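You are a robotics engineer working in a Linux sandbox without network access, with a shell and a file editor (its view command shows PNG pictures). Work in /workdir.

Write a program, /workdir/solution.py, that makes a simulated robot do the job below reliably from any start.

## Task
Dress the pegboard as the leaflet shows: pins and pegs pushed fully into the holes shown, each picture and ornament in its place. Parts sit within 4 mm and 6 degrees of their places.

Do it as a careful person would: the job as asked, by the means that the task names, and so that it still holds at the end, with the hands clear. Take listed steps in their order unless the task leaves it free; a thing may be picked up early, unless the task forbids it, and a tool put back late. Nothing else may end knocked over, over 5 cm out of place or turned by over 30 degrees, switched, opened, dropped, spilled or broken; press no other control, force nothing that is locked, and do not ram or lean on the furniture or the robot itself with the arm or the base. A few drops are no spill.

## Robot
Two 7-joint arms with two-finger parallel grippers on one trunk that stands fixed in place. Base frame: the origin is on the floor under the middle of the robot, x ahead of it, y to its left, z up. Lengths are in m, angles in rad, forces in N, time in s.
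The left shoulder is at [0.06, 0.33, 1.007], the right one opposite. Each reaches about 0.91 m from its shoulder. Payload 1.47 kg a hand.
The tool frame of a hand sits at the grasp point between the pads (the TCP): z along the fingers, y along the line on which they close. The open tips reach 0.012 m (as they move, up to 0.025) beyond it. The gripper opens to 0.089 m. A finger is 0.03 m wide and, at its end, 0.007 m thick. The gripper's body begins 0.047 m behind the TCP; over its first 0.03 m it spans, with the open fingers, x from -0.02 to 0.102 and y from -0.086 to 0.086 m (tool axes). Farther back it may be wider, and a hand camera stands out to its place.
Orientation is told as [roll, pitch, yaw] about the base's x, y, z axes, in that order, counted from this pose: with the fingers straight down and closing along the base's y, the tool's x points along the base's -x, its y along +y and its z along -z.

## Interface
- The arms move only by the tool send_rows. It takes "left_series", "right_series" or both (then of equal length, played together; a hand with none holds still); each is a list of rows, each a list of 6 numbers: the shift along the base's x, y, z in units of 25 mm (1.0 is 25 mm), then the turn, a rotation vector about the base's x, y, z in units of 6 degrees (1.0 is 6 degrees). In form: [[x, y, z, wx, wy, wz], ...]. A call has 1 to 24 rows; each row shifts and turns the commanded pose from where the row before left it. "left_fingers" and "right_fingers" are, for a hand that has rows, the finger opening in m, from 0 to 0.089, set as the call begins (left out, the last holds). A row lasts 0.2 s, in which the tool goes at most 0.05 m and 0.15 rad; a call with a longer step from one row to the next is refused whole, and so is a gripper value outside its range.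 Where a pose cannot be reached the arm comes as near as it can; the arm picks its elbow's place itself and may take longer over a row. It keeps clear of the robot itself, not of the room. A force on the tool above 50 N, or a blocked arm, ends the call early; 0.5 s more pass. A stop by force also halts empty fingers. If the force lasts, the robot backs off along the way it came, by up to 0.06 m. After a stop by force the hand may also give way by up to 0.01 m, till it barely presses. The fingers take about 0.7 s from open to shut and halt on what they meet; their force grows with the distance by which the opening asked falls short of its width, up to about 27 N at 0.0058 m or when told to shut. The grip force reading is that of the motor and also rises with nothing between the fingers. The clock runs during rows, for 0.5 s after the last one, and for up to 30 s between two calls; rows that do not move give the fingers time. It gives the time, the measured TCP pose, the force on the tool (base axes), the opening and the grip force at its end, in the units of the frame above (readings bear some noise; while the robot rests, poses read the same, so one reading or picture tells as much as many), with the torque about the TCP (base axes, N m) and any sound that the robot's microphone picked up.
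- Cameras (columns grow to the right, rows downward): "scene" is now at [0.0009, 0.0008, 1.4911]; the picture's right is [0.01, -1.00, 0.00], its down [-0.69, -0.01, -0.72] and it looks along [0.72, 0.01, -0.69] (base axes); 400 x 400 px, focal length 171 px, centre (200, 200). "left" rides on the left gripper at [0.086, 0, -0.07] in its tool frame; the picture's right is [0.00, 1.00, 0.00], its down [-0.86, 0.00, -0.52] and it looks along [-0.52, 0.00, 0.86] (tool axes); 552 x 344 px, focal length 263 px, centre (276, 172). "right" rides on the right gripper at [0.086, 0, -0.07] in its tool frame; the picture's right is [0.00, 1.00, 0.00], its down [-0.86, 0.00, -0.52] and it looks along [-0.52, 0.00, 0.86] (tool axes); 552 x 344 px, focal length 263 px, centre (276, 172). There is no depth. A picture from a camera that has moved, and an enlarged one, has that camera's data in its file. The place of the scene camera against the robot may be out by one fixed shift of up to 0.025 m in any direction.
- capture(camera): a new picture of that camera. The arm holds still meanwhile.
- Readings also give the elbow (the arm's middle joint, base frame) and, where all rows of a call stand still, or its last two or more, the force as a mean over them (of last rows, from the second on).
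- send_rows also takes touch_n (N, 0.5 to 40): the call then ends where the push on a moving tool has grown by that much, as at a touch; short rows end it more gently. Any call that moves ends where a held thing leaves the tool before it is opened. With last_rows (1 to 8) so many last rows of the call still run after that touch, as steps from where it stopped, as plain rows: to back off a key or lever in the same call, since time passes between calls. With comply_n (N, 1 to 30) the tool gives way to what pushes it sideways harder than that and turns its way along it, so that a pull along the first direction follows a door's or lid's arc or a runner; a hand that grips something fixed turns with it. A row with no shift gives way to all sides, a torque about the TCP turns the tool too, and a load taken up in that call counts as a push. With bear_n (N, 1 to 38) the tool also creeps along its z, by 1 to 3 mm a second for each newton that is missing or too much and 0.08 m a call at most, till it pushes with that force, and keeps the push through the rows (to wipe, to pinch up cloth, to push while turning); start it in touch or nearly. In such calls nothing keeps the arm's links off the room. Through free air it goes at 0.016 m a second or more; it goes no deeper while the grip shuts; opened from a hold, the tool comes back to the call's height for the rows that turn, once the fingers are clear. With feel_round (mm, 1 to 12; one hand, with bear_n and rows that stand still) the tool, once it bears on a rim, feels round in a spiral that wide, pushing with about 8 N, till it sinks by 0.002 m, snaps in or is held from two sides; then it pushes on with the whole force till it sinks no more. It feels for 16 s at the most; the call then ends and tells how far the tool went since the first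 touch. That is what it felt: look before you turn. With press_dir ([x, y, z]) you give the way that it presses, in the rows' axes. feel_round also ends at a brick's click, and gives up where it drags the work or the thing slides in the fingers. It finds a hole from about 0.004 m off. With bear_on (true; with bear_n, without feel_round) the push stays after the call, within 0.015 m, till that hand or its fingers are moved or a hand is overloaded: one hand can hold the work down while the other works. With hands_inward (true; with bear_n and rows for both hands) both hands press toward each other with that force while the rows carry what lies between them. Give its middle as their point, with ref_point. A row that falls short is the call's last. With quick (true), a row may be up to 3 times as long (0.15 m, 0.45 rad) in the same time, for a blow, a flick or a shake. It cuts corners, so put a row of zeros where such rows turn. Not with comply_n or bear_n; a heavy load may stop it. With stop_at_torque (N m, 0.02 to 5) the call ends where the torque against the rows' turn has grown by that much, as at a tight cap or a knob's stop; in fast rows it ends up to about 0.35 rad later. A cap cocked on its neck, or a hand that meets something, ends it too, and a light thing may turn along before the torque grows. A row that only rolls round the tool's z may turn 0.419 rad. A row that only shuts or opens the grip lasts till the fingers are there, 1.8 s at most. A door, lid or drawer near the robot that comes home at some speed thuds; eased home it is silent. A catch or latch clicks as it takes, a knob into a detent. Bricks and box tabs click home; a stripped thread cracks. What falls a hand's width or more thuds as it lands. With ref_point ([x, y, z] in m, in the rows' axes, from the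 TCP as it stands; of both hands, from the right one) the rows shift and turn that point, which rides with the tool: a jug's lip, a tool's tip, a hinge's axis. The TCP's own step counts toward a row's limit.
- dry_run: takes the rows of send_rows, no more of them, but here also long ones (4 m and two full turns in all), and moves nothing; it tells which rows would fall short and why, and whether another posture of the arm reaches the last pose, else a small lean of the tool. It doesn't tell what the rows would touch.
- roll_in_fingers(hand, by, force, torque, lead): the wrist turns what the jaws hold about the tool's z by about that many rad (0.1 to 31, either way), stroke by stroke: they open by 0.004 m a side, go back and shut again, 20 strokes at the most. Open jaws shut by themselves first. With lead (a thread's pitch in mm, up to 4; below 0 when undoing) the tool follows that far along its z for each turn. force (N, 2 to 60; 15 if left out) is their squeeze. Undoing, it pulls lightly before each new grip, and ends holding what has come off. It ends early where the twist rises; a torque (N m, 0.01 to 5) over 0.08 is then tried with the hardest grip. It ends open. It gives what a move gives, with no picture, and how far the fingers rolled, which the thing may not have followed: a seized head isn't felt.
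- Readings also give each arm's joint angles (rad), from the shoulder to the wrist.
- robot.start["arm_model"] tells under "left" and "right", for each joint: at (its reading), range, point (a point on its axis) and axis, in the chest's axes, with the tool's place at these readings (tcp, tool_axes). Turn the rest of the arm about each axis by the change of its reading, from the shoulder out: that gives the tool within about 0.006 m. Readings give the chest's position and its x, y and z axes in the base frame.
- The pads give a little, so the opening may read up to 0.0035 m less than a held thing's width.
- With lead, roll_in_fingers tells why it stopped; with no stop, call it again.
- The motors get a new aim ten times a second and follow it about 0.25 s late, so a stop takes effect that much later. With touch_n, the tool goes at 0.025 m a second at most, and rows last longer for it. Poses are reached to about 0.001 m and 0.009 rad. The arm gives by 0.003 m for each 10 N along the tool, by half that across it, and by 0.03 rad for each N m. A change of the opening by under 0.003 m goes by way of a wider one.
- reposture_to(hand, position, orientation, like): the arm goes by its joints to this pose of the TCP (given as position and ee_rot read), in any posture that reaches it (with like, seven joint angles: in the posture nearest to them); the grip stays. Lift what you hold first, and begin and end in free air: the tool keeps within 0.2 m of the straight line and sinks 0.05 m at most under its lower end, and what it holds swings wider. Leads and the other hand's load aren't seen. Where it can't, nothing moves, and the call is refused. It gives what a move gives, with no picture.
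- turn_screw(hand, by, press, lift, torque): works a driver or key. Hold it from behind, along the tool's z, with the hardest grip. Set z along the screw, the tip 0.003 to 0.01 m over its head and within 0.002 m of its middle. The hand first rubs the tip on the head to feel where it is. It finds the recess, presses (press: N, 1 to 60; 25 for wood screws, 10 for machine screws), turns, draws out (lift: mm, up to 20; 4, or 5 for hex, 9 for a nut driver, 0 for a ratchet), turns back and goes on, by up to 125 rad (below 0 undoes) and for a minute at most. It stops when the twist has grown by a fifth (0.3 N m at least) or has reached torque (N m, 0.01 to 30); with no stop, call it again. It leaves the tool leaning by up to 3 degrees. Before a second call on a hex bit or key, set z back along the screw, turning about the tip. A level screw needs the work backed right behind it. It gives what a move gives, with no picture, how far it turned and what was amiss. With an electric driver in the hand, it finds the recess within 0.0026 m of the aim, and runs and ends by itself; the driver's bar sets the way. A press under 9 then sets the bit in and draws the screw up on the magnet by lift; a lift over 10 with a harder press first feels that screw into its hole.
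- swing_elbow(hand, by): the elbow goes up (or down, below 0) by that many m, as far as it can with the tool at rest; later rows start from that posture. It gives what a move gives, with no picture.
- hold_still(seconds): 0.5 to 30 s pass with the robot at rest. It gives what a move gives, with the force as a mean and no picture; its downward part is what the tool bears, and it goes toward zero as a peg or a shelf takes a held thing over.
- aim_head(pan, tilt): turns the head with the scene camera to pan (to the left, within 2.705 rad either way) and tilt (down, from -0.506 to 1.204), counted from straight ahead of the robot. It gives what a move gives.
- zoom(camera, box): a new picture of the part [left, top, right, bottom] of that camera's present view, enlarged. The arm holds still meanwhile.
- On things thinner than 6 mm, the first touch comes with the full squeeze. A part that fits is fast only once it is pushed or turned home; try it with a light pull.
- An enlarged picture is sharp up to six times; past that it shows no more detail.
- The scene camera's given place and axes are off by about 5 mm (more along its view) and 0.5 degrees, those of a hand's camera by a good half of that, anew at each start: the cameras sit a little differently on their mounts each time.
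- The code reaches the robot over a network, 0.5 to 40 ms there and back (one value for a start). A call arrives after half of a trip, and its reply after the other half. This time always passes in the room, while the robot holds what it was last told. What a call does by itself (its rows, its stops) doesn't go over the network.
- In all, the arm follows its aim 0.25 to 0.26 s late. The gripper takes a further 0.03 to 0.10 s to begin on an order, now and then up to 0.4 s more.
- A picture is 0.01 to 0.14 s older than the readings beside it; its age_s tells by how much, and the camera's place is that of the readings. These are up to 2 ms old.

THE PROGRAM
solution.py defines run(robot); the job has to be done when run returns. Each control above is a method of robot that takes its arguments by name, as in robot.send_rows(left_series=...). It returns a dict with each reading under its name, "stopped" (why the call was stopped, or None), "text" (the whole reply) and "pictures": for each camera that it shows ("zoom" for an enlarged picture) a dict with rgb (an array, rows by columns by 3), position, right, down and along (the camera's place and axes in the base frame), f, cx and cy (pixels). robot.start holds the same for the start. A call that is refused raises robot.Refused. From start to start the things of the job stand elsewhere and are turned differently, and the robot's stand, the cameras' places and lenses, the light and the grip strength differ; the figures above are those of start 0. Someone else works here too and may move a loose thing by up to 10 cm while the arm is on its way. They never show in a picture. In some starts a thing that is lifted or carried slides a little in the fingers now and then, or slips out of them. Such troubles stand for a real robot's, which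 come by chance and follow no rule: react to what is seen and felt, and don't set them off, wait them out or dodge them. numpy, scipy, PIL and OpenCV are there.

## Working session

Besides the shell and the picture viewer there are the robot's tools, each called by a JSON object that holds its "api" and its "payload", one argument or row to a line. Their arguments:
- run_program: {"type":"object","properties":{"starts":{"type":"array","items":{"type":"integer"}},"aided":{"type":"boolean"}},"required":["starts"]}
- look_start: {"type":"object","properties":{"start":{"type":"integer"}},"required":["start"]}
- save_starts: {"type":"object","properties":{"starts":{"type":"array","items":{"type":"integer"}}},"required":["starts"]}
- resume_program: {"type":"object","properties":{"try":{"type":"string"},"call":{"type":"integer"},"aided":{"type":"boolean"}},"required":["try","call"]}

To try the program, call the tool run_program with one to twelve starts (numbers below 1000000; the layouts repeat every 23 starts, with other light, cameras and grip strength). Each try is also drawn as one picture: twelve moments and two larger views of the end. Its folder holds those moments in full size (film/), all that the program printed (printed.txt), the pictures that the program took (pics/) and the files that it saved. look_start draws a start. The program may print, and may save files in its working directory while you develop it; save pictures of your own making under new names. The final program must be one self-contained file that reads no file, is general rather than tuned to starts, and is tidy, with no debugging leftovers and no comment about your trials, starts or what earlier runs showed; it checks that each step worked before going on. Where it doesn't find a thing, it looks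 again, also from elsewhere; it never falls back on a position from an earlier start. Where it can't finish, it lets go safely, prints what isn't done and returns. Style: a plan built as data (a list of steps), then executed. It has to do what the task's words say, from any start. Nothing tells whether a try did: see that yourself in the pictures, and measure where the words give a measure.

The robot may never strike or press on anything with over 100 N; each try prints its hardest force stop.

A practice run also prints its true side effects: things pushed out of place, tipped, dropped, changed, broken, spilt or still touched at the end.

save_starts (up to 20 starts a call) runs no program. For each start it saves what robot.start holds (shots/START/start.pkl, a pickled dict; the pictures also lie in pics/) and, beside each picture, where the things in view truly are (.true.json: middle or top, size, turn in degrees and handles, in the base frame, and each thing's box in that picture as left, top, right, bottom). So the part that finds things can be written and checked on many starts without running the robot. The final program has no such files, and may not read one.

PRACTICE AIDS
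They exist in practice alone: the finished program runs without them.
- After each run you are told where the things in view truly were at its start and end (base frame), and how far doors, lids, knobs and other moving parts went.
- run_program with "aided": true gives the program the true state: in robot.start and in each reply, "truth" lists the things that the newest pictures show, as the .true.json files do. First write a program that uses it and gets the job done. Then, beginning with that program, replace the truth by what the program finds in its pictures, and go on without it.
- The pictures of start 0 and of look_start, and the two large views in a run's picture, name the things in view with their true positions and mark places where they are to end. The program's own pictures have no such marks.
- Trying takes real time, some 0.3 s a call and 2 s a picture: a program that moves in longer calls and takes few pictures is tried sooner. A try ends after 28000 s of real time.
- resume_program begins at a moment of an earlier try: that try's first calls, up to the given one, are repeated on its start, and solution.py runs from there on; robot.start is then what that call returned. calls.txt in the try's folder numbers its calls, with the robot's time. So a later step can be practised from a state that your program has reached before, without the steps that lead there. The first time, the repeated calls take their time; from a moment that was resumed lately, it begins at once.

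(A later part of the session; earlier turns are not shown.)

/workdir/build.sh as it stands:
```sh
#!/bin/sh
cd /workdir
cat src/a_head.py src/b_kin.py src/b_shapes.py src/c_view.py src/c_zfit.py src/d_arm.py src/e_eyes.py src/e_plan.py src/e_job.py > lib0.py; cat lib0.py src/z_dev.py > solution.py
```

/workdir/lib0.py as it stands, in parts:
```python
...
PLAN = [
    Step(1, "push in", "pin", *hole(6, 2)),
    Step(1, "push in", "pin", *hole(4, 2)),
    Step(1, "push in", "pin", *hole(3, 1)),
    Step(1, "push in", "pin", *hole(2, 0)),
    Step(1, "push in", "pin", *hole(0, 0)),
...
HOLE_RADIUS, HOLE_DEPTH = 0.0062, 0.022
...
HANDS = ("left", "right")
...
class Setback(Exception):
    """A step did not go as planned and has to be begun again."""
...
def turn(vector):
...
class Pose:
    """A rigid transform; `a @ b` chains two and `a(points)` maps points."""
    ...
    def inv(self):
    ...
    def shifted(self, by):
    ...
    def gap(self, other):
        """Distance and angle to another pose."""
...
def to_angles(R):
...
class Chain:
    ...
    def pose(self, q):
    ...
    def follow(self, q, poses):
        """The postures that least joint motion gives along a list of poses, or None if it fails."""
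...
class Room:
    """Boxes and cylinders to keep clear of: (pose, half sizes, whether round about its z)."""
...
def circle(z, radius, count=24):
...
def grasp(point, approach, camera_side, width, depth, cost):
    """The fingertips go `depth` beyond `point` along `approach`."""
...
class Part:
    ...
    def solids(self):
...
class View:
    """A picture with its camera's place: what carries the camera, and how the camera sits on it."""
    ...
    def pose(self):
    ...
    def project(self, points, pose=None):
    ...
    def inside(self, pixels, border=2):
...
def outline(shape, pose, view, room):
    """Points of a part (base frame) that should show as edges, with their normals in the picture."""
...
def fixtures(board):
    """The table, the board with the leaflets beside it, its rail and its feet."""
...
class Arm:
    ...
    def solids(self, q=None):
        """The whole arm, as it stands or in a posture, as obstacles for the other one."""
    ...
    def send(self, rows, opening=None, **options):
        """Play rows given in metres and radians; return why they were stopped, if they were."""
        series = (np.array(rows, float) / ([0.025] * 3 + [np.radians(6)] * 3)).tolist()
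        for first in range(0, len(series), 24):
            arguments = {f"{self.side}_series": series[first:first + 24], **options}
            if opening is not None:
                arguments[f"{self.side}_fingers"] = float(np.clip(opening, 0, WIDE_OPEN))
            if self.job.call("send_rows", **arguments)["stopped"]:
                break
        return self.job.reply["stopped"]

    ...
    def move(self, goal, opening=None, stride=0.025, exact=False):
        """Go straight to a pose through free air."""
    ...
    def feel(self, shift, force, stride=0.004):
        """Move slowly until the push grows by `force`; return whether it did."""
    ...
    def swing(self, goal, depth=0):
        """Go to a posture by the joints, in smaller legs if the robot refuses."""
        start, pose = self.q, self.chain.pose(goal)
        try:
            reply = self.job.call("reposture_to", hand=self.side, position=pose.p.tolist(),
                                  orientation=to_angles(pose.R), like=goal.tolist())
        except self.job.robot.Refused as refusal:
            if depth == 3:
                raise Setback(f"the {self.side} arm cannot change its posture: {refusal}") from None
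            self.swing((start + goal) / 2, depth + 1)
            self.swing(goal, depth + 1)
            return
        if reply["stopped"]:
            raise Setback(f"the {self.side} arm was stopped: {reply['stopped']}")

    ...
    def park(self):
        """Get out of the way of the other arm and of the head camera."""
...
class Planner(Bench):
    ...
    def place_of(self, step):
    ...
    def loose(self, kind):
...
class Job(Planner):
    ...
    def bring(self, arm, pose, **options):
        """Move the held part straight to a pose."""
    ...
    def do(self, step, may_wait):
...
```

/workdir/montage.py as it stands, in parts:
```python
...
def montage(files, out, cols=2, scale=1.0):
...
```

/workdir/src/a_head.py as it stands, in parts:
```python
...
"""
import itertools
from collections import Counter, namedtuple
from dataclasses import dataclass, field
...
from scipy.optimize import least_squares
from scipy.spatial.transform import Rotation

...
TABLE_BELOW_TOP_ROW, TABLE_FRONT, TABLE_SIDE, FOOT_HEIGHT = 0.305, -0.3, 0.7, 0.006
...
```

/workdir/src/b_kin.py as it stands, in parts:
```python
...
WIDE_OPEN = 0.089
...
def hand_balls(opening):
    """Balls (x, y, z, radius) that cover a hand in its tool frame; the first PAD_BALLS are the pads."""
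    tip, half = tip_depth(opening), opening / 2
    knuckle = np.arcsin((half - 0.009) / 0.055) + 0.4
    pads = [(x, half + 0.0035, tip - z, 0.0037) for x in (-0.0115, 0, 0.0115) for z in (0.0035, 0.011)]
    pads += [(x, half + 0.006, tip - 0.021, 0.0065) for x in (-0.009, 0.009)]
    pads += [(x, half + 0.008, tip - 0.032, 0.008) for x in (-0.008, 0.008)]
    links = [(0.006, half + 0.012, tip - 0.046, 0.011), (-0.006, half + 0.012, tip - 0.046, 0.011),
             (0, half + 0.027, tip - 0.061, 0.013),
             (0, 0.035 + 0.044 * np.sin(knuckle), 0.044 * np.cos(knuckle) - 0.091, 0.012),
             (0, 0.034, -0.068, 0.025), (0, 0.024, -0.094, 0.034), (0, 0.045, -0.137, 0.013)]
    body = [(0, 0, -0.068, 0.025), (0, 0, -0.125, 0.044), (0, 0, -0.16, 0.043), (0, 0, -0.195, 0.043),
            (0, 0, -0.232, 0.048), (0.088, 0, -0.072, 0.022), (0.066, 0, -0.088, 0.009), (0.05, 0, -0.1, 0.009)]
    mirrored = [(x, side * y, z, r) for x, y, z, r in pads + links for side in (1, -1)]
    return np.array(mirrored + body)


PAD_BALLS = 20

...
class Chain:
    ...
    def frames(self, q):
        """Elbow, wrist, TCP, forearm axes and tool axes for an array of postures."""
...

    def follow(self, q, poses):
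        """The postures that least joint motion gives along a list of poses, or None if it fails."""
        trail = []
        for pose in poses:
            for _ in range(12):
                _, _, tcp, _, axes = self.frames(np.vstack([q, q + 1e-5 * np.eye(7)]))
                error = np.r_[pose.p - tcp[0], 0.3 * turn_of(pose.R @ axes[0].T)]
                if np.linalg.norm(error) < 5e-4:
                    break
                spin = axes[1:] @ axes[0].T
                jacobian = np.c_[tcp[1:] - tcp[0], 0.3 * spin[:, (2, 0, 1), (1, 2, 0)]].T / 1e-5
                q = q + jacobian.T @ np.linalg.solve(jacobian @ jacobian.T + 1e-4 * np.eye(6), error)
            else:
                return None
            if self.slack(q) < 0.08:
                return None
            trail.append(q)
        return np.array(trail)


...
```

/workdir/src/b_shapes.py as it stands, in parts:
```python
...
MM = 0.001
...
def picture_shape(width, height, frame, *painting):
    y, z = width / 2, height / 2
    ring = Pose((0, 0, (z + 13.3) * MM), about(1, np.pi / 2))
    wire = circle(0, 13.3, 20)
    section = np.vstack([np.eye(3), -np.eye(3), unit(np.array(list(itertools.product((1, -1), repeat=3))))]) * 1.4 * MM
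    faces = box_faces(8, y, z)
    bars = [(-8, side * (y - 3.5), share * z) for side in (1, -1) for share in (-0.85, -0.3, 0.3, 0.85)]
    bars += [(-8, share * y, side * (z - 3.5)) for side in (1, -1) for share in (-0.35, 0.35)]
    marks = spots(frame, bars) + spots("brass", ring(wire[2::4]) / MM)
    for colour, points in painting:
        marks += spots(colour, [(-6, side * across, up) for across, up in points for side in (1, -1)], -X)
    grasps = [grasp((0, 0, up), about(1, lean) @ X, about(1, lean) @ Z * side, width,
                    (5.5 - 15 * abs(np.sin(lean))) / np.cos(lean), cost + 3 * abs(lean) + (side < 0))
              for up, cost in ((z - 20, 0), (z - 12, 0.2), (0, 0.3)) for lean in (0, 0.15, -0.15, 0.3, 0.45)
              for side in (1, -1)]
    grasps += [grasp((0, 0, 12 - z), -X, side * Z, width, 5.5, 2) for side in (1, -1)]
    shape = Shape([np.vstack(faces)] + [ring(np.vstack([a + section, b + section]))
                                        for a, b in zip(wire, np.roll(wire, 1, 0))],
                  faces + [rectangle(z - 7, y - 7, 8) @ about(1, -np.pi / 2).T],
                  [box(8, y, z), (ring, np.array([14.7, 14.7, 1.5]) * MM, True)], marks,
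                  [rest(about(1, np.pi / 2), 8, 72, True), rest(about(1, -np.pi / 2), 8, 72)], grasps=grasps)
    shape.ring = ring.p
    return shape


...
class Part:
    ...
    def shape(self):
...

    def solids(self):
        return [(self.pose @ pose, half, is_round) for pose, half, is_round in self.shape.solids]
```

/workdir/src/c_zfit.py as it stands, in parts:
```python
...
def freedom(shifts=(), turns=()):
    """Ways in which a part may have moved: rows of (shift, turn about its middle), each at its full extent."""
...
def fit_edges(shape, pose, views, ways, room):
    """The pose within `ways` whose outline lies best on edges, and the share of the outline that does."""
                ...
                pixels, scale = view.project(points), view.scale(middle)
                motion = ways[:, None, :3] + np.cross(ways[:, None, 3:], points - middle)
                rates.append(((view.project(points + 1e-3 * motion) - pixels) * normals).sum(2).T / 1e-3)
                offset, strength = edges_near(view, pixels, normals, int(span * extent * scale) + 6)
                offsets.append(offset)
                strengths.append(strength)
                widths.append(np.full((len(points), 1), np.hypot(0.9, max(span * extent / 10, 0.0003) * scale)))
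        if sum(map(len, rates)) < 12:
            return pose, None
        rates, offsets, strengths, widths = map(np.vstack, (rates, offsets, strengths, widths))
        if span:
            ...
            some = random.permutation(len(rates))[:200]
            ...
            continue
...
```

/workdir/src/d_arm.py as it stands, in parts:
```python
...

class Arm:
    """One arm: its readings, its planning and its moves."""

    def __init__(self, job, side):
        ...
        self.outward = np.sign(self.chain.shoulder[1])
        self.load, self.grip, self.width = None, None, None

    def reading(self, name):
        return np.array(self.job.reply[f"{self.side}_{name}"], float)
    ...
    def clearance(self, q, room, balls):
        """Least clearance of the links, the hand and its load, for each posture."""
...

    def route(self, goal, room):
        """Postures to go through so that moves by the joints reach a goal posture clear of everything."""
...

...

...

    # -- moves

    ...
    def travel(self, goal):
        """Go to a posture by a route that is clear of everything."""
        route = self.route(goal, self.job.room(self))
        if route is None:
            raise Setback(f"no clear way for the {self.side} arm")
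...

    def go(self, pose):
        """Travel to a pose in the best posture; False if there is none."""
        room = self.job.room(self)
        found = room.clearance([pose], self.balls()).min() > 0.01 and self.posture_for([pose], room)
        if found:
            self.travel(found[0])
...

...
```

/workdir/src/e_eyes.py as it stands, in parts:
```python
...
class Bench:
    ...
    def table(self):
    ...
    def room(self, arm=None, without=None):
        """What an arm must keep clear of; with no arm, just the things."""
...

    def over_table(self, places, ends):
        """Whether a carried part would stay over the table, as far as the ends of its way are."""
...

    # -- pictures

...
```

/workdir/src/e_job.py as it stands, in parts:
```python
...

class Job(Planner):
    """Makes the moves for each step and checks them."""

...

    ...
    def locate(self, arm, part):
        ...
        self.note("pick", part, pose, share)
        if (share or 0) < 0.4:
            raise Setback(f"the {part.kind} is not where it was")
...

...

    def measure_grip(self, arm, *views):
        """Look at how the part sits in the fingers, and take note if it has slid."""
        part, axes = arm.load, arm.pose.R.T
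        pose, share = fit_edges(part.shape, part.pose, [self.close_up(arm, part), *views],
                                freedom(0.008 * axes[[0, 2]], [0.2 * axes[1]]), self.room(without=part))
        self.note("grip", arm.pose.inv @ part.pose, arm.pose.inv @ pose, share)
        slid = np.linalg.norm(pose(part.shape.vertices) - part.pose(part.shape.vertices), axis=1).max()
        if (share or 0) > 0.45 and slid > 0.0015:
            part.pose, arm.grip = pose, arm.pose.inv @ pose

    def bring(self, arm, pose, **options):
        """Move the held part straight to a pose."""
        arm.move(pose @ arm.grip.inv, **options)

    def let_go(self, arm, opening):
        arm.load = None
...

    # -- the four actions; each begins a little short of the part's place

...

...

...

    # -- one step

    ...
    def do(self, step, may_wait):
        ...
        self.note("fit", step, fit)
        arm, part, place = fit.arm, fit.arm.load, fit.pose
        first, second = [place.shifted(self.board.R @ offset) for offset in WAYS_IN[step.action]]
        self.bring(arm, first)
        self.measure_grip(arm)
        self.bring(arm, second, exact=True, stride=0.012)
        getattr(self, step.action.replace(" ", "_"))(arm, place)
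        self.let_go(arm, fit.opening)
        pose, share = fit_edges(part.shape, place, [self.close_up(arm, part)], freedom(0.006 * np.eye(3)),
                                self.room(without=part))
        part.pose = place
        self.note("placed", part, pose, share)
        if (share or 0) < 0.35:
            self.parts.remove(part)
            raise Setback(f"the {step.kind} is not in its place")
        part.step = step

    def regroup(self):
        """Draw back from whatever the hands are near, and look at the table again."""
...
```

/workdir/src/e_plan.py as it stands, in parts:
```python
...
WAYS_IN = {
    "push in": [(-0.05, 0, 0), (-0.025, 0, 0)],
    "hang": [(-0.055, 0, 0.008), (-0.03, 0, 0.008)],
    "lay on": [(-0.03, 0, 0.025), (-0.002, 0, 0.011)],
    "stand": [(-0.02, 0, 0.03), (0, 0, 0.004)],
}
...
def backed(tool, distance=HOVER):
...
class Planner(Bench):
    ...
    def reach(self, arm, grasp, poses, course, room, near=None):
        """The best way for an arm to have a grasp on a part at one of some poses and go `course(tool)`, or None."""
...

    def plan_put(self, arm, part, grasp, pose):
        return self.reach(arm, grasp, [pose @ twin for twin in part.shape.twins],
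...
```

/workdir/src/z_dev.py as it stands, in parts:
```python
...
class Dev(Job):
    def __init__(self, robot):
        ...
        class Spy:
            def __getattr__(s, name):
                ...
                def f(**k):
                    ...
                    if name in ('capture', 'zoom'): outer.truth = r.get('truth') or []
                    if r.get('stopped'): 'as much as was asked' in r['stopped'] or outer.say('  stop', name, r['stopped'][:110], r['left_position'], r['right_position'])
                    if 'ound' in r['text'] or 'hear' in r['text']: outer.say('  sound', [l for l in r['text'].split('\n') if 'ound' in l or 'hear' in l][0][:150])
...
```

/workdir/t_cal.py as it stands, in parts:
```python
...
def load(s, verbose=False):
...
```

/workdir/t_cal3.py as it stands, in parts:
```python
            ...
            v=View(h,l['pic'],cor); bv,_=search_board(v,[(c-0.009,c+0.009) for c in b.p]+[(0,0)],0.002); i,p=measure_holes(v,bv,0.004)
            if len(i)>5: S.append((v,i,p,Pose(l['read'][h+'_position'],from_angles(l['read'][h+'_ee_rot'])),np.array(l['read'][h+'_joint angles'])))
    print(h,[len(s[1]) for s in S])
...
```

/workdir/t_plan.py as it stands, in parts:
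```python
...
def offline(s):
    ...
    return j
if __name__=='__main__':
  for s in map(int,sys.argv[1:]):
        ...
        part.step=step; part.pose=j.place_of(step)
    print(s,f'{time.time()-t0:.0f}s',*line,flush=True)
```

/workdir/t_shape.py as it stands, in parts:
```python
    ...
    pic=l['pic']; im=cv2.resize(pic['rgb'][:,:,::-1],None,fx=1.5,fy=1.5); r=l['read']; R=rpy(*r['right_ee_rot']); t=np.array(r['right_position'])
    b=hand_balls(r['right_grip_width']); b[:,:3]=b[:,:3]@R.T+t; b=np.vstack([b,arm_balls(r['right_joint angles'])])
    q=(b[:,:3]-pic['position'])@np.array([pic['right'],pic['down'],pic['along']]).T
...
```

```bash
cd /workdir; cat > t_sim.py <<'E'
"""Kinematic dry run of the whole job: no pictures, no contact."""
from t_plan import *
import lib0, collections
class Fake:
    Refused=RuntimeError
    def __init__(s,start): s.start=start
class Sim(Job):
    def note(s,*a):
        if a[0] in('shift','drag','meet'): s.tags.append(a[0].upper()+':'+a[1].kind)
    def setq(s,arm,q):
        P=arm.chain.pose(q); r=s.reply
        r[arm.side+'_joint angles']=q; r[arm.side+'_position']=P.p; r[arm.side+'_ee_rot']=to_angles(P.R)
    def call(s,name,**k):
        s.reply=dict(s.reply,stopped=None); s.calls[name]+=1
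        if name=='reposture_to':
            arm=s.arms[HANDS.index(k['hand'])]; s.dist+=abs(np.array(k['like'])-arm.q).max(); s.setq(arm,np.array(k['like']))
        for arm in s.arms:
            if arm.side+'_series' in k:
                P=arm.pose; L=[]
                for r in np.array(k[arm.side+'_series'])*([0.025]*3+[np.radians(6)]*3): P=Pose(P.p+r[:3],turn(r[3:])@P.R); L.append(P)
                t=arm.chain.follow(arm.q,L)
                if t is None: raise Setback('follow failed')
                s.setq(arm,t[-1]); s.reply[arm.side+'_position']=P.p; s.reply[arm.side+'_ee_rot']=to_angles(P.R)
                if arm.side+'_fingers' in k: s.reply[arm.side+'_grip_width']=k[arm.side+'_fingers'] or s.w
            if arm.load: arm.load.pose=arm.pose@arm.grip
        return s.reply
    def picture(s,*a,**k): return None
    def close_up(s,*a,**k): return None
    def survey(s):
        for a in s.arms: a.park()
    def grip(s,arm,part,grasp): s.w=grasp.width; super().grip(arm,part,grasp)
    def hover(s,reach,tool): s.w=0; super().hover(reach,tool)
    def drag(s,part,reach,shift): super().drag(part,reach,shift); part.pose=part.pose.shifted(shift)
    def put_down(s,put): part=put.arm.load; super().put_down(put); part.pose=put.pose
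    def push_in(s,arm,place): s.bring(arm,place)
    hang=lay_on=stand=push_in
lib0.fit_edges=lambda shape,pose,*a:(pose,1.0)
def sim(s):
    o=offline(s); j=Sim(Fake(o.robot.start)); j.board=o.board; j.parts=o.parts; j.tags=[]; j.calls=collections.Counter(); j.dist=0; j.w=0
    for a in j.arms: a.park()
    return j
if __name__=='__main__':
  for s in map(int,sys.argv[1:]):
    j=sim(s); t0=time.time()
    for _, stage in itertools.groupby(PLAN, key=lambda step: step.stage):
        stage=list(stage)
        for attempt in range(2):
            for step in stage:
                if any(p.step is step for p in j.parts): continue
                try: j.do(step,attempt==0)
                except Setback as e:
                    j.tags.append(f'[{step.kind}: {e}]')
                    if hasattr(j,'fail'): pickle.dump(j.fail,open(f'v/fail{s}_{len(j.tags)}.pkl','wb')); del j.fail
                    part=next((a.load for a in j.arms if a.load),None) or next(iter(j.loose(step.kind)),None)
                    if part: part.step=step; part.pose=j.place_of(step)
                    for a in j.arms:
                        a.load=None; j.setq(a,np.array(j.robot.start[a.side+'_joint angles']))
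    print(s,f'{time.time()-t0:.0f}s',dict(j.calls),round(j.dist),*j.tags,flush=True)
E
export OMP_NUM_THREADS=1; (timeout 560 python t_sim.py 0 1 2 3 4 5 > v/p1.txt 2>&1 &) ; timeout 560 python t_sim.py 6 7 8 9 10 11 > v/p2.txt 2>&1; sleep 20; cat v/p1.txt v/p2.txt
```

```text
0 31s {'reposture_to': 78, 'send_rows': 228} 83 [pin: no clear way for the right arm] [boat: no clear way for the left arm] [poppy: no clear way for the left arm] MEET:shelf MEET:shelf [candle: no clear way for the right arm] [cactus: no clear way for the left arm] [jar: no clear way for the left arm]
1 37s {'reposture_to': 92, 'send_rows': 256} 98 [pin: no clear way for the right arm] [boat: no clear way for the left arm] SHIFT:poppy MEET:shelf [shelf: no clear way for the left arm] DRAG:shelf MEET:shelf [jar: no clear way for the right arm]
2 46s {'reposture_to': 94, 'send_rows': 263} 100 SHIFT:pin [pin: no way to take a pin to its place] SHIFT:poppy [poppy: no clear way for the right arm] MEET:shelf MEET:shelf [jar: no clear way for the right arm]
6 37s {'reposture_to': 89, 'send_rows': 244} 102 [pin: no clear way for the right arm] [boat: no clear way for the left arm] SHIFT:poppy MEET:shelf DRAG:shelf MEET:shelf [candle: no clear way for the right arm] [jar: no clear way for the left arm] [cactus: no way to take a cactus to its place]
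7 41s {'reposture_to': 101, 'send_rows': 277} 104 [boat: no clear way for the left arm] SHIFT:poppy MEET:shelf MEET:shelf SHIFT:jar
8 47s {'reposture_to': 93, 'send_rows': 270} 101 [pin: no clear way for the right arm] [pin: no clear way for the right arm] SHIFT:poppy [peg: no clear way for the right arm] MEET:shelf MEET:shelf SHIFT:jar
9 41s {'reposture_to': 93, 'send_rows': 261} 103 [peg: no clear way for the left arm] MEET:shelf [shelf: no clear way for the left arm] DRAG:shelf MEET:shelf [jar: no clear way for the left arm] SHIFT:candle
10 29s {'reposture_to': 88, 'send_rows': 246} 90 [boat: no clear way for the left arm] [peg: no clear way for the right arm] MEET:shelf MEET:shelf [candle: no clear way for the right arm]
11 36s {'reposture_to': 92, 'send_rows': 252} 97 MEET:pin [peg: no clear way for the right arm] MEET:shelf MEET:shelf [vase: no clear way for the left arm] [jar: no clear way for the left arm]
```

```bash
cd /workdir; python - <<'E'
p='src/d_arm.py'; s=open(p).read()
a=s.index('    def route(self'); b=s.index('    # -- moves')
s=s[:a]+'''    def route(self, goal, room, over_table):
        """Postures to go through so that moves by the joints reach a goal posture clear of everything, or None."""
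        ends, balls = np.array([self.q, goal]), self.balls()
        end_gaps, end_places = self.clearance(ends, room, balls), self.chain.frames(ends)[2]
        front = min(end_places[:, 0].min() - 0.015, self.job.table((TABLE_FRONT + 0.06, 0, 0))[0]) if over_table else 0.2

        def allowed(q):
            tcp = self.chain.frames(q)[2]
            away = np.linalg.norm(tcp[:, None] - end_places, axis=2)
            wanted = np.minimum((end_gaps - 0.003 + 0.15 * away).min(1), 0.03)
            return (self.clearance(q, room, balls) > wanted) & (tcp[:, 0] > min(front, end_places[:, 0].min() - 0.015))

        @functools.cache
        def is_clear(a, b):
            return allowed(np.linspace(nodes[a], nodes[b], int(abs(nodes[b] - nodes[a]).max() / 0.04) + 3)).all()

        nodes = ends
        if is_clear(0, 1):
            return [goal]
        for spread in (0.15, 0.4, 0.9):
            shares = self.random.uniform(-0.1, 1.1, (200, 1)).clip(0, 1)
            noise = self.random.normal(0, spread, (200, 7)) * self.random.uniform(0, 1, (200, 1))
            places = end_places[0] + shares * (end_places[1] - end_places[0])
            places += self.random.uniform((-0.15, -0.06, -0.03), (0.08, 0.06, 0.08 + 0.15 * spread), (200, 3))
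            vias = self.chain.drawn_to(ends[0] + shares * (goal - ends[0]) + noise, places)
            nodes = np.vstack([nodes, vias[allowed(vias)]])
            heights = self.chain.frames(nodes)[2][:, 2]
            costs = cdist(nodes, nodes, "sqeuclidean") + 0.3 + 3 * np.maximum(heights - end_places[:, 2].max(), 0)
            if path := cheapest_path(costs, is_clear):
                return nodes[path[1:]]
        return None

'''+s[b:]
s=s.replace('''        route = self.route(goal, self.job.room(self))
        if route is None:''','''        room = self.job.room(self)
        route = self.route(goal, room, over_table=True) if self.load else None
        if route is None and (route := self.route(goal, room, over_table=False)) is None:''')
s=s.replace('''        self.load, self.grip, self.width = None, None, None
''','''        self.load, self.grip, self.width = None, None, None
        self.random = np.random.default_rng(0)
''')
s=s.replace('''class Arm:
''','''def cheapest_path(costs, is_clear):
    """Nodes from node 0 to node 1 over edges that are clear, with needless ones left out; or None."""
    for _ in range(150):
        before, path = dijkstra(costs, indices=0, return_predecessors=True)[1], [1]
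        while before[path[0]] >= 0:
            path.insert(0, before[path[0]])
        blocked = next((edge for edge in zip(path, path[1:]) if not is_clear(*edge)), None)
        if blocked is None:
            short = path[:1]
            while short[-1] != 1:
                short.append(next(node for node in reversed(path) if is_clear(short[-1], node)))
            return short if short[0] == 0 else None
        costs[blocked] = np.inf
    return None


class Arm:
''',1)
open(p,'w').write(s)
p='src/b_kin.py'; s=open(p).read()
s=s.replace('''    def follow(self, q, poses):''','''    def drawn_to(self, q, places):
        """Postures near an array of postures that have the TCP near given places."""
        for _ in range(5):
            tcp = self.frames((q[:, None] + 1e-5 * np.eye(8, 7, -1)).reshape(-1, 7))[2].reshape(-1, 8, 3)
            steps = np.linalg.pinv((tcp[:, 1:] - tcp[:, :1]) / 1e-5, rcond=0.05)
            q = np.clip(q + np.einsum("ni,nij->nj", places - tcp[:, 0], steps), self.low + 0.2, self.high - 0.2)
        return q

    def follow(self, q, poses):''')
open(p,'w').write(s)
p='src/a_head.py'; s=open(p).read()
s=s.replace("import itertools\n","import functools\nimport itertools\n").replace("from scipy.spatial.transform","from scipy.sparse.csgraph import dijkstra\nfrom scipy.spatial.distance import cdist\nfrom scipy.spatial.transform")
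open(p,'w').write(s)
p='src/e_eyes.py'; s=open(p).read()
a=s.index('    def over_table'); b=s.index('    # -- pictures')
s=s[:a]+s[b:]
open(p,'w').write(s)
s=open('t_sim.py').read()
s=s.replace("lib0.fit_edges=","""_r=Arm.route
def route(s,goal,room,over_table):
    t=time.time(); r=_r(s,goal,room,over_table); s.job.rt=max(getattr(s.job,'rt',0),time.time()-t)
    if r is None: s.job.tags.append(f'noroute{over_table:d}')
    elif len(r)>3: s.job.tags.append(f'via{len(r)}')
    return r
Arm.route=route
lib0.fit_edges=""").replace("round(j.dist),","round(j.dist),round(j.rt,1),")
open('t_sim.py','w').write(s)
E
./build.sh
export OMP_NUM_THREADS=1; (timeout 560 python t_sim.py 0 1 2 3 4 5 > v/p1.txt 2>&1 &) ; timeout 560 python t_sim.py 6 7 8 9 10 11 > v/p2.txt 2>&1; sleep 30; cat v/p1.txt v/p2.txt
```

```text
0 31s {'reposture_to': 116, 'send_rows': 258} 89 0.5 via4 via4 via5 MEET:shelf via5 MEET:shelf via4 via4
1 50s {'reposture_to': 112, 'send_rows': 276} 104 0.7 SHIFT:poppy via4 MEET:shelf DRAG:shelf MEET:shelf via4
2 46s {'reposture_to': 117, 'send_rows': 273} 98 0.4 via4 SHIFT:pin [pin: no way to take a pin to its place] SHIFT:poppy via4 via5 MEET:shelf via4 MEET:shelf via4
4 59s {'reposture_to': 90, 'send_rows': 248} 97 [pin: no clear way for the right arm] SHIFT:poppy [peg: no clear way for the right arm] MEET:shelf MEET:shelf [shelf: no clear way for the left arm] [candle: no clear way for the right arm] SHIFT:jar [jar: no clear way for the left arm]
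5 67s {'reposture_to': 86, 'send_rows': 250} 101 SHIFT:pin [fern: no clear way for the left arm] [peg: no clear way for the left arm] MEET:shelf MEET:shelf [shelf: no clear way for the right arm] [vase: no clear way for the left arm]
6 41s {'reposture_to': 111, 'send_rows': 264} 111 0.3 via5 SHIFT:poppy via4 via4 MEET:shelf DRAG:shelf MEET:shelf [cactus: no way to take a cactus to its place]
7 55s {'reposture_to': 119, 'send_rows': 282} 101 0.5 via4 via4 SHIFT:poppy MEET:shelf MEET:shelf via4 SHIFT:jar
8 37s {'reposture_to': 122, 'send_rows': 285} 98 0.5 via4 via4 via4 SHIFT:poppy via4 via4 MEET:shelf MEET:shelf SHIFT:jar via4
9 31s {'reposture_to': 132, 'send_rows': 276} 117 0.2 via4 via4 MEET:shelf via4 DRAG:shelf via4 MEET:shelf via5 via6 SHIFT:candle via4
10 18s {'reposture_to': 115, 'send_rows': 261} 89 0.1 via4 via4 MEET:shelf MEET:shelf
11 24s {'reposture_to': 125, 'send_rows': 267} 102 0.3 via4 MEET:pin via4 via4 MEET:shelf MEET:shelf via4 via4 via4
```

```bash
cd /workdir; cat > t_log.py <<'E'
from t_truth import *
from montage import montage
import glob
def loadrun(run):
    D=pickle.load(open(f'runs/{run}/log.pkl','rb')); mounts={k:Pose(*m) for k,m in D['mounts'].items()}; b=Pose(*D['board']); out=[]
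    for l in D['log']:
        pic=dict(rgb=cv2.imdecode(l['jpg'],1),f=l['f'],cx=l['centre'][0]+0.5,cy=l['centre'][1]+0.5)
        v=View(l['cam'],pic,Pose(*l['carrier']),mounts,l['opening']); v.n=l['n']; v.truth=l['truth']; v.opening=l['opening']
        v.parts=[Part(k,Pose(p,R),s) for k,p,R,s,h in l['parts']]; v.held=next((p for p,q in zip(v.parts,l['parts']) if q[4]),None); out.append(v)
    return out,b
def overlay(v,b,parts=None,colour=(0,0,255),im=None):
    im=np.ascontiguousarray(v.rgb[:,:,::-1]) if im is None else im
    for p in parts if parts is not None else v.parts:
        if not v.inside(v.project(p.middle),-100) or v.pose.inv(p.middle)[2]<0.02: continue
        room=Room(fixtures(b)+[s for o in v.parts if np.linalg.norm(o.middle-p.middle)>0.012 for s in o.solids()])
        pts,n=outline(p.shape,p.pose,v,room)
        for q in v.project(pts): cv2.circle(im,(int(round(q[0])),int(round(q[1]))),1,colour,-1)
    cv2.putText(im,str(v.n),(3,15),0,0.5,(255,255,0)); return im
if __name__=='__main__':
    V,b=loadrun(sys.argv[1]); ns=list(map(int,sys.argv[4:]))
    if not ns: print([(v.n,v.camera) for v in V])
    else: montage([overlay(v,b) for v in V if v.n in ns],'v/a.png',int(sys.argv[2]),float(sys.argv[3]))
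E
python t_log.py 016_start5 2 1 213 218 262 270
```

```text
(no output)
```

View /workdir/v/a.png

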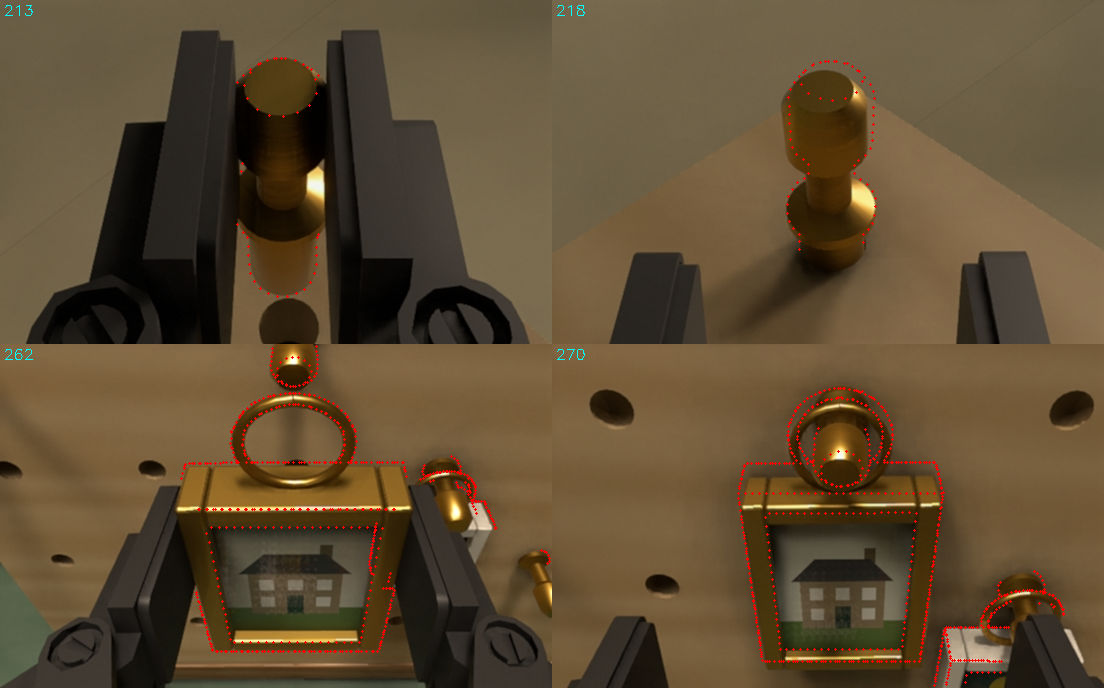

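```bash
cd /workdir; sed -n '236,245p' runs/016_start10/calls.txt | cut -c1-330; python t_log.py 016_start10 2 1 238; ls runs/016_start10 runs/016_start10/film; head -c 600 runs/016_start10/printed.txt
```

```text
236 370.1 s reposture_to
237 371.2 s send_rows
238 371.2 s capture
239 372.7 s send_rows
240 373.8 s send_rows
241 374.9 s send_rows
242 377.3 s send_rows
243 379.4 s send_rows
244 382.0 s reposture_to
245 383.0 s hold_still
runs/016_start10:
calls.txt
film
film.png
log.pkl
notes.txt
pics
printed.txt
solution.py

runs/016_start10/film:
00_0s.png
01_19s.png
02_53s.png
03_75s.png
04_112s.png
05_140s.png
06_166s.png
07_207s.png
08_258s.png
09_321s.png
10_398s.png
11_484s.png
SETBACK fern the hand met something on its way to the fern
SETBACK boat no clear way for the left arm
SETBACK poppy no clear way for the left arm
SETBACK poppy no clear way for the left arm
```

View /workdir/v/a.png

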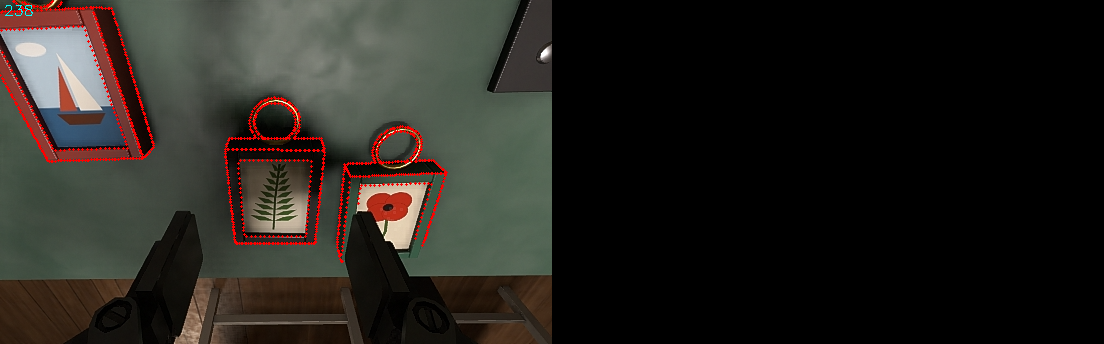

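```bash
cd /workdir; cat > solution.py <<'E'
def run(robot):
    r=robot.start
    def show(r): print(r['stopped'],*[r['left_'+k] for k in('position','ee_rot','wrist_force','moment','grip_width','joint angles')])
    show(r); robot.capture(camera='left')
    for i in range(3):
        r=robot.send_rows(left_series=[[0,0,-0.133,0,0,0]]*3,touch_n=5); show(r)
    robot.capture(camera='left')
E
```

```text
(no output)
```

{"api": "resume_program", "payload": {
  "try": "016_start10",
  "call": 241,
  "aided": true
}}

```text
start 10: the program ran to its end; ended at 379 s after 5 calls; force stops 0; side effects: pb poppy is still touched; picture: runs/017_start10/film.png
truly, at the start (base frame, m): black shelf peg middle [0.607, -0.238, 0.794], turned -89.0 degrees; black shelf peg middle [0.608, -0.286, 0.794], turned -89.0 degrees; black shelf peg middle [0.609, -0.334, 0.794], turned -89.0 degrees; black shelf peg middle [0.61, -0.382, 0.794], turned -89.0 degrees; little oak shelf middle [0.577, -0.077, 0.749], turned -89.0 degrees; little oak shelf middle [0.683, -0.035, 0.749], turned -93.0 degrees; brass picture pin middle [0.729, -0.165, 0.772], turned 121.0 degrees; black-framed fern miniature middle [0.619, 0.361, 0.748], turned -92.0 degrees; brass picture pin middle [0.671, -0.242, 0.766], turned 7.0 degrees; gold-framed house miniature middle [0.584, 0.18, 0.748], turned -86.0 degrees; brass picture pin middle [0.713, -0.312, 0.766], turned -20.0 degrees; white-framed pear miniature middle [0.577, 0.089, 0.748], turned -119.0 degrees; brass picture pin middle [0.659, -0.184, 0.766], turned -51.0 degrees; red-framed boat miniature middle [0.69, 0.468, 0.748], turned -89.0 degrees; brass picture pin middle [0.515, -0.432, 0.766], turned 127.0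 degrees; green-framed poppy miniature middle [0.601, 0.285, 0.748], turned -89.0 degrees
truly, at the end (base frame, m): black shelf peg middle [0.607, -0.238, 0.794], turned -89.0 degrees; black shelf peg middle [0.608, -0.286, 0.794], turned -89.0 degrees; black shelf peg middle [0.609, -0.334, 0.794], turned -89.0 degrees; black shelf peg middle [0.61, -0.382, 0.794], turned -89.0 degrees; little oak shelf middle [0.577, -0.077, 0.749], turned -89.0 degrees; little oak shelf middle [0.683, -0.035, 0.749], turned -93.0 degrees; black-framed fern miniature middle [0.619, 0.361, 0.748], turned -92.0 degrees; gold-framed house miniature middle [0.796, 0.096, 1.0], turned -90.0 degrees; white-framed pear miniature middle [0.797, 0.031, 0.943], turned -90.0 degrees; red-framed boat miniature middle [0.69, 0.468, 0.748], turned -89.0 degrees; green-framed poppy miniature middle [0.601, 0.285, 0.748], turned -89.0 degrees; little cream candle middle [0.765, -0.332, 0.764], turned 16.0 degrees; little potted cactus middle [0.767, 0.08, 0.77], turned 0.0 degrees; little yellow urn middle [0.664, 0.552, 0.766], turned 74.0 degrees; layout leaflet middle [0.996, 0.478, 0.873], turned -81.0 degrees
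None [0.6237, 0.3602, 0.7939] [0.004, 0.002, 3.108] [-0.1, -0.2, -0.1] [-0.01, 0.0, -0.02] 0.068 [-0.895, 0.866, 1.028, 1.782, -0.866, 1.021, 0.442]
None [0.6238, 0.3607, 0.7851] [0.004, 0.002, 3.108] [0.5, -0.2, -0.3] [0.01, 0.0, -0.04] 0.068 [-0.885, 0.878, 1.011, 1.782, -0.876, 1.005, 0.447]
None [0.6235, 0.3606, 0.7751] [0.004, 0.002, 3.108] [-0.2, -1.4, -0.9] [0.0, 0.0, 0.01] 0.068 [-0.874, 0.89, 0.991, 1.784, -0.89, 0.988, 0.454]
stopped in row 3 (left hand): the force on the tool changed by as much as was asked; the commanded pose now lies on the row's line, as far along as the tool got [0.6233, 0.3602, 0.767] [0.005, 0.002, 3.106] [-0.8, -0.4, 1.0] [-0.01, 0.05, 0.01] 0.068 [-0.867, 0.901, 0.977, 1.785, -0.899, 0.972, 0.457]
```

```bash
cd /workdir; ls runs/017_start10/pics runs/017_start10/film; python - <<'E'
import glob,cv2
from montage import montage
f=sorted(glob.glob('runs/017_start10/pics/*left.png'))
print(f); montage(f[-2:],'v/a.png',2,1.0)
E
```

```text
runs/017_start10/film:
00_0s.png
01_19s.png
02_53s.png
03_70s.png
04_105s.png
05_124s.png
06_156s.png
07_185s.png
08_231s.png
09_272s.png
10_338s.png
11_379s.png

runs/017_start10/pics:
279_left.json
279_left.png
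284_left.json
284_left.png
['runs/017_start10/pics/279_left.png', 'runs/017_start10/pics/284_left.png']
```

View /workdir/v/a.png

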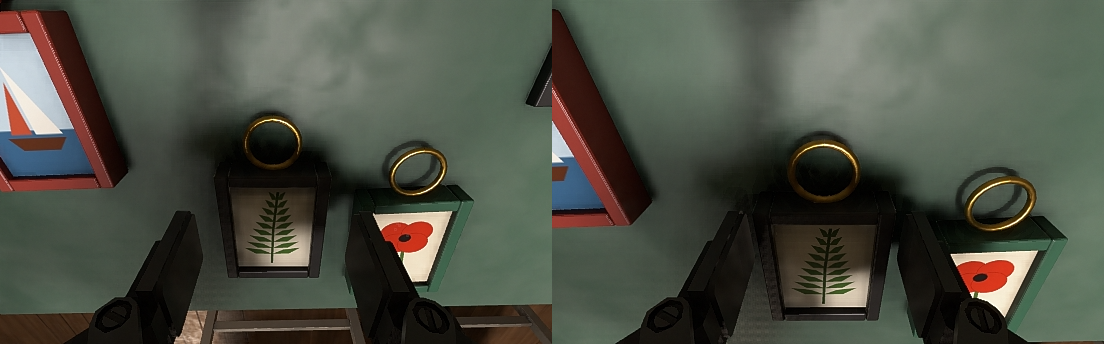

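```bash
cd /workdir; python - <<'E'
p='src/b_kin.py'; s=open(p).read()
a=s.index('    pads = [(x, half + 0.0035'); b=s.index('             (0, half + 0.027')
s=s[:a]+'''    pads = [(x, half + y, tip - z, 0.0037) for x in (-0.0115, 0, 0.0115) for y, z in ((0.0045, 0.0035), (0.009, 0.011))]
    pads += [(x, half + y, tip - 0.021, 0.0065) for x in (-0.009, 0.009) for y in (0.006, 0.011)]
    pads += [(x, half + y, tip - 0.032, 0.008) for x in (-0.008, 0.008) for y in (0.008, 0.0155)]
    links = [(0.006, half + 0.012, tip - 0.046, 0.011), (-0.006, half + 0.012, tip - 0.046, 0.011),
             (0, half + 0.02, tip - 0.046, 0.011),
'''+s[b:]
s=s.replace("PAD_BALLS = 20","PAD_BALLS = 28")
open(p,'w').write(s)

p='src/b_shapes.py'; s=open(p).read()
s=s.replace('''    grasps += [grasp((0, 0, 12 - z), -X''','''    grasps += [grasp((0, 0, up), X, side * Z, width, 1, 1.5 + (side < 0)) for up in (z - 20, 0) for side in (1, -1)]
    grasps += [grasp((0, 0, 12 - z), -X''')
open(p,'w').write(s)

p='src/e_plan.py'; s=open(p).read()
s=s.replace('''    def plan_put(self''','''    def plan_press(self, arm, part):
        """A reach that has the shut fingertips on the head of a pin or peg, or None."""
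        press = grasp((0, 0, part.shape.vertices[:, 2].max() / MM), -Z, X, 0, 0, 0)
        return self.reach(arm, press, [part.pose @ twin for twin in part.shape.twins[:16]],
                          lambda tool: [backed(tool), tool], self.room(without=part))

    def plan_put(self''')
open(p,'w').write(s)

p='src/e_job.py'; s=open(p).read()
a=s.index('    def measure_grip'); b=s.index('    def bring')
s=s[:a]+'''    def measure_grip(self, arm, *views):
        """Look at how the part sits in the fingers, and take note if it has slid."""
        part, axes, room = arm.load, arm.pose.R.T, self.room(without=arm.load)
        views, best = [self.close_up(arm, part), *views], (0.4, part.pose)
        for shift, angle in ((0.006, 0.15), (0.016, 0.5)):
            pose, share = fit_edges(part.shape, part.pose, views, freedom(shift * axes[[0, 2]], [angle * axes[1]]), room)
            self.note("grip", arm.pose.inv @ part.pose, arm.pose.inv @ pose, share)
            if share > best[0]:
                best = share + 0.08, pose
            if share > 0.65:
                break
        if part.miss(best[1]) > 0.0012:
            part.pose, arm.grip = best[1], arm.pose.inv @ best[1]

'''+s[b:]
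a=s.index('    # -- the four actions'); b=s.index('    # -- one step')
s=s[:a]+'''    # -- the four actions; each begins a little short of the part's place and tells whether it felt right

    def offset(self, part, place):
        """How far a part is from its place, along the board's axes."""
        return (part.middle - place(part.shape.middle)) @ self.board.R

    def push_in(self, arm, place):
        arm.feel(self.board.R @ (0.029, 0, 0), 12)
        self.note("pushed", arm)
        self.measure_grip(arm)
        return self.offset(arm.load, place)[0] > -0.014

    def hang(self, arm, place):
        arm.feel(self.board.R @ (0.033, 0, 0), 3, 0.003)
        self.note("threaded", arm)
        if self.offset(arm.load, place)[0] < -0.004:
            return False
        arm.feel(-0.0085 * Z - self.board.R @ (0.0007, 0, 0), 2, 0.0015)
        self.note("lowered", arm)
        return True

    def lay_on(self, arm, place):
        arm.feel(-0.015 * Z, 2.5, 0.0015)
        self.note("lowered", arm)
        if self.offset(arm.load, place)[2] > 0.004:
            return False
        arm.feel(self.board.R @ (0.005, 0, 0), 4, 0.001)
        self.note("pushed", arm)
        return True

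    def stand(self, arm, place):
        arm.feel(-0.01 * Z, 2, 0.001)
        self.note("lowered", arm)
        return True

    def fit_in(self, arm, step, place):
        """Do a step's action with the held part, measuring anew and repeating if it does not feel right."""
        first, second = [place.shifted(self.board.R @ offset) for offset in WAYS_IN[step.action]]
        for _ in range(4):
            self.bring(arm, first)
            self.measure_grip(arm)
            self.bring(arm, second, exact=True, stride=0.012)
            if getattr(self, step.action.replace(" ", "_"))(arm, place):
                return
            self.bring(arm, second, stride=0.012)
        self.bring(arm, first)
        raise Setback(f"the {step.kind} does not go into its place")

    def press_home(self, arm, part):
        """Push on the head of a pin or peg with the shut fingertips."""
        if press := self.plan_press(arm, part):
            tool = press.pose @ press.grasp.pose
            self.hover(press._replace(opening=0), tool)
            arm.move(backed(tool, 0.005))
            arm.feel(self.board.R @ (HOLE_DEPTH, 0, 0), 15)
            self.note("pressed", arm)
            arm.move(backed(arm.pose), WIDE_OPEN / 2, stride=0.012)

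    def inspect(self, arm, part, step, place):
        """Measure a part that should be in its place; return whether it is near enough."""
        part.pose = place
        shifts, turns, limit = LEEWAY[step.action]
        ways = freedom(np.diag(shifts) @ self.board.R.T, np.diag(turns) @ self.board.R.T)
        pose, share = fit_edges(part.shape, place, [self.close_up(arm, part)], ways[ways.any(1)], self.room(without=part))
        self.note("placed", part, pose, share)
        if share < 0.4:
            self.parts.remove(part)
            raise Setback(f"the {step.kind} is not in its place")
        part.pose = pose
        return np.linalg.norm(self.offset(part, place)) < limit and pose.gap(place)[1] < 0.08

'''+s[b:]
a=s.index('        arm, part, place = fit.arm'); b=s.index('    def regroup')
s=s[:a]+'''        arm, part, place = fit.arm, fit.arm.load, fit.pose
        self.fit_in(arm, step, place)
        self.let_go(arm, fit.opening)
        for _ in range(2):
            if self.inspect(arm, part, step, place):
                break
            if step.action == "push in":
                self.press_home(arm, part)
            else:
                self.grip(arm, part, fit.grasp)
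                arm.move(arm.pose.shifted((WAYS_IN[step.action][1][2] - self.offset(part, place)[2]) * Z), stride=0.004)
                self.fit_in(arm, step, place)
                self.let_go(arm, fit.opening)
        part.step = step

'''+s[b:]
s=s.replace("(share or 0)","share")
s=s.replace('''class Job(Planner):''','''# For each action: how far the part may be found shifted and turned (board axes), and how near counts as in place.
LEEWAY = {
    "push in": ((0.012, 0, 0.0015), (0, 0.06, 0.06), 0.002),
    "hang": ((0.008, 0.006, 0.006), (0.15, 0, 0), 0.003),
    "lay on": ((0.008, 0.008, 0.006), (0.06, 0, 0.08), 0.003),
    "stand": ((0.01, 0.01, 0), (0, 0, 0), 0.0025),
}


class Job(Planner):''')
open(p,'w').write(s)
p='src/c_zfit.py'; s=open(p).read()
s=s.replace("            return pose, None\n","            return pose, 0.0\n").replace("(share or 0)","share")
open(p,'w').write(s)
p='src/b_shapes.py'; s=open(p).read()
s=s.replace('''    def solids(self):
        return [(self.pose @ pose''','''    def miss(self, pose):
        """The farthest that any point of the part is from where it would be at another pose."""
        return np.linalg.norm(pose(self.shape.vertices) - self.pose(self.shape.vertices), axis=1).max()

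    def solids(self):
        return [(self.pose @ pose''')
open(p,'w').write(s)
s=open('t_sim.py').read()
s=s.replace("def push_in(s,arm,place): s.bring(arm,place)","def push_in(s,arm,place): s.bring(arm,place); return True").replace("elif len(r)>3","elif len(r)>6")
open('t_sim.py','w').write(s)
E
./build.sh; pkill -f t_sim.py
export OMP_NUM_THREADS=1; (timeout 560 python t_sim.py 0 1 2 3 4 5 > v/q1.txt 2>&1 &) ; timeout 560 python t_sim.py 6 7 8 9 10 11 > v/q2.txt 2>&1; sleep 40; cat v/q1.txt v/q2.txt
```

```text
0 21s {'reposture_to': 116, 'send_rows': 258} 88 0.3 MEET:shelf MEET:shelf
1 34s {'reposture_to': 114, 'send_rows': 276} 104 0.8 SHIFT:poppy MEET:shelf DRAG:shelf MEET:shelf
2 42s {'reposture_to': 114, 'send_rows': 273} 91 0.7 SHIFT:pin [pin: no way to take a pin to its place] SHIFT:poppy MEET:shelf MEET:shelf
6 33s {'reposture_to': 114, 'send_rows': 264} 113 0.2 SHIFT:poppy MEET:shelf DRAG:shelf MEET:shelf [cactus: no way to take a cactus to its place]
7 42s {'reposture_to': 120, 'send_rows': 282} 101 0.2 SHIFT:poppy MEET:shelf MEET:shelf SHIFT:jar
8 40s {'reposture_to': 120, 'send_rows': 285} 98 0.5 SHIFT:poppy MEET:shelf MEET:shelf SHIFT:jar
9 34s {'reposture_to': 132, 'send_rows': 276} 117 0.2 MEET:shelf DRAG:shelf MEET:shelf SHIFT:candle
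10 20s {'reposture_to': 116, 'send_rows': 261} 87 0.2 MEET:shelf MEET:shelf
11 26s {'reposture_to': 123, 'send_rows': 267} 102 0.4 MEET:pin MEET:shelf MEET:shelf
```

```bash
cd /workdir; cat v/q1.txt | tail -3
```

```text
1 34s {'reposture_to': 114, 'send_rows': 276} 104 0.8 SHIFT:poppy MEET:shelf DRAG:shelf MEET:shelf
2 42s {'reposture_to': 114, 'send_rows': 273} 91 0.7 SHIFT:pin [pin: no way to take a pin to its place] SHIFT:poppy MEET:shelf MEET:shelf
3 144s {'reposture_to': 107, 'send_rows': 237} 85 2.0 MEET:shelf [shelf: no way to take a shelf to its place] noroute1
```

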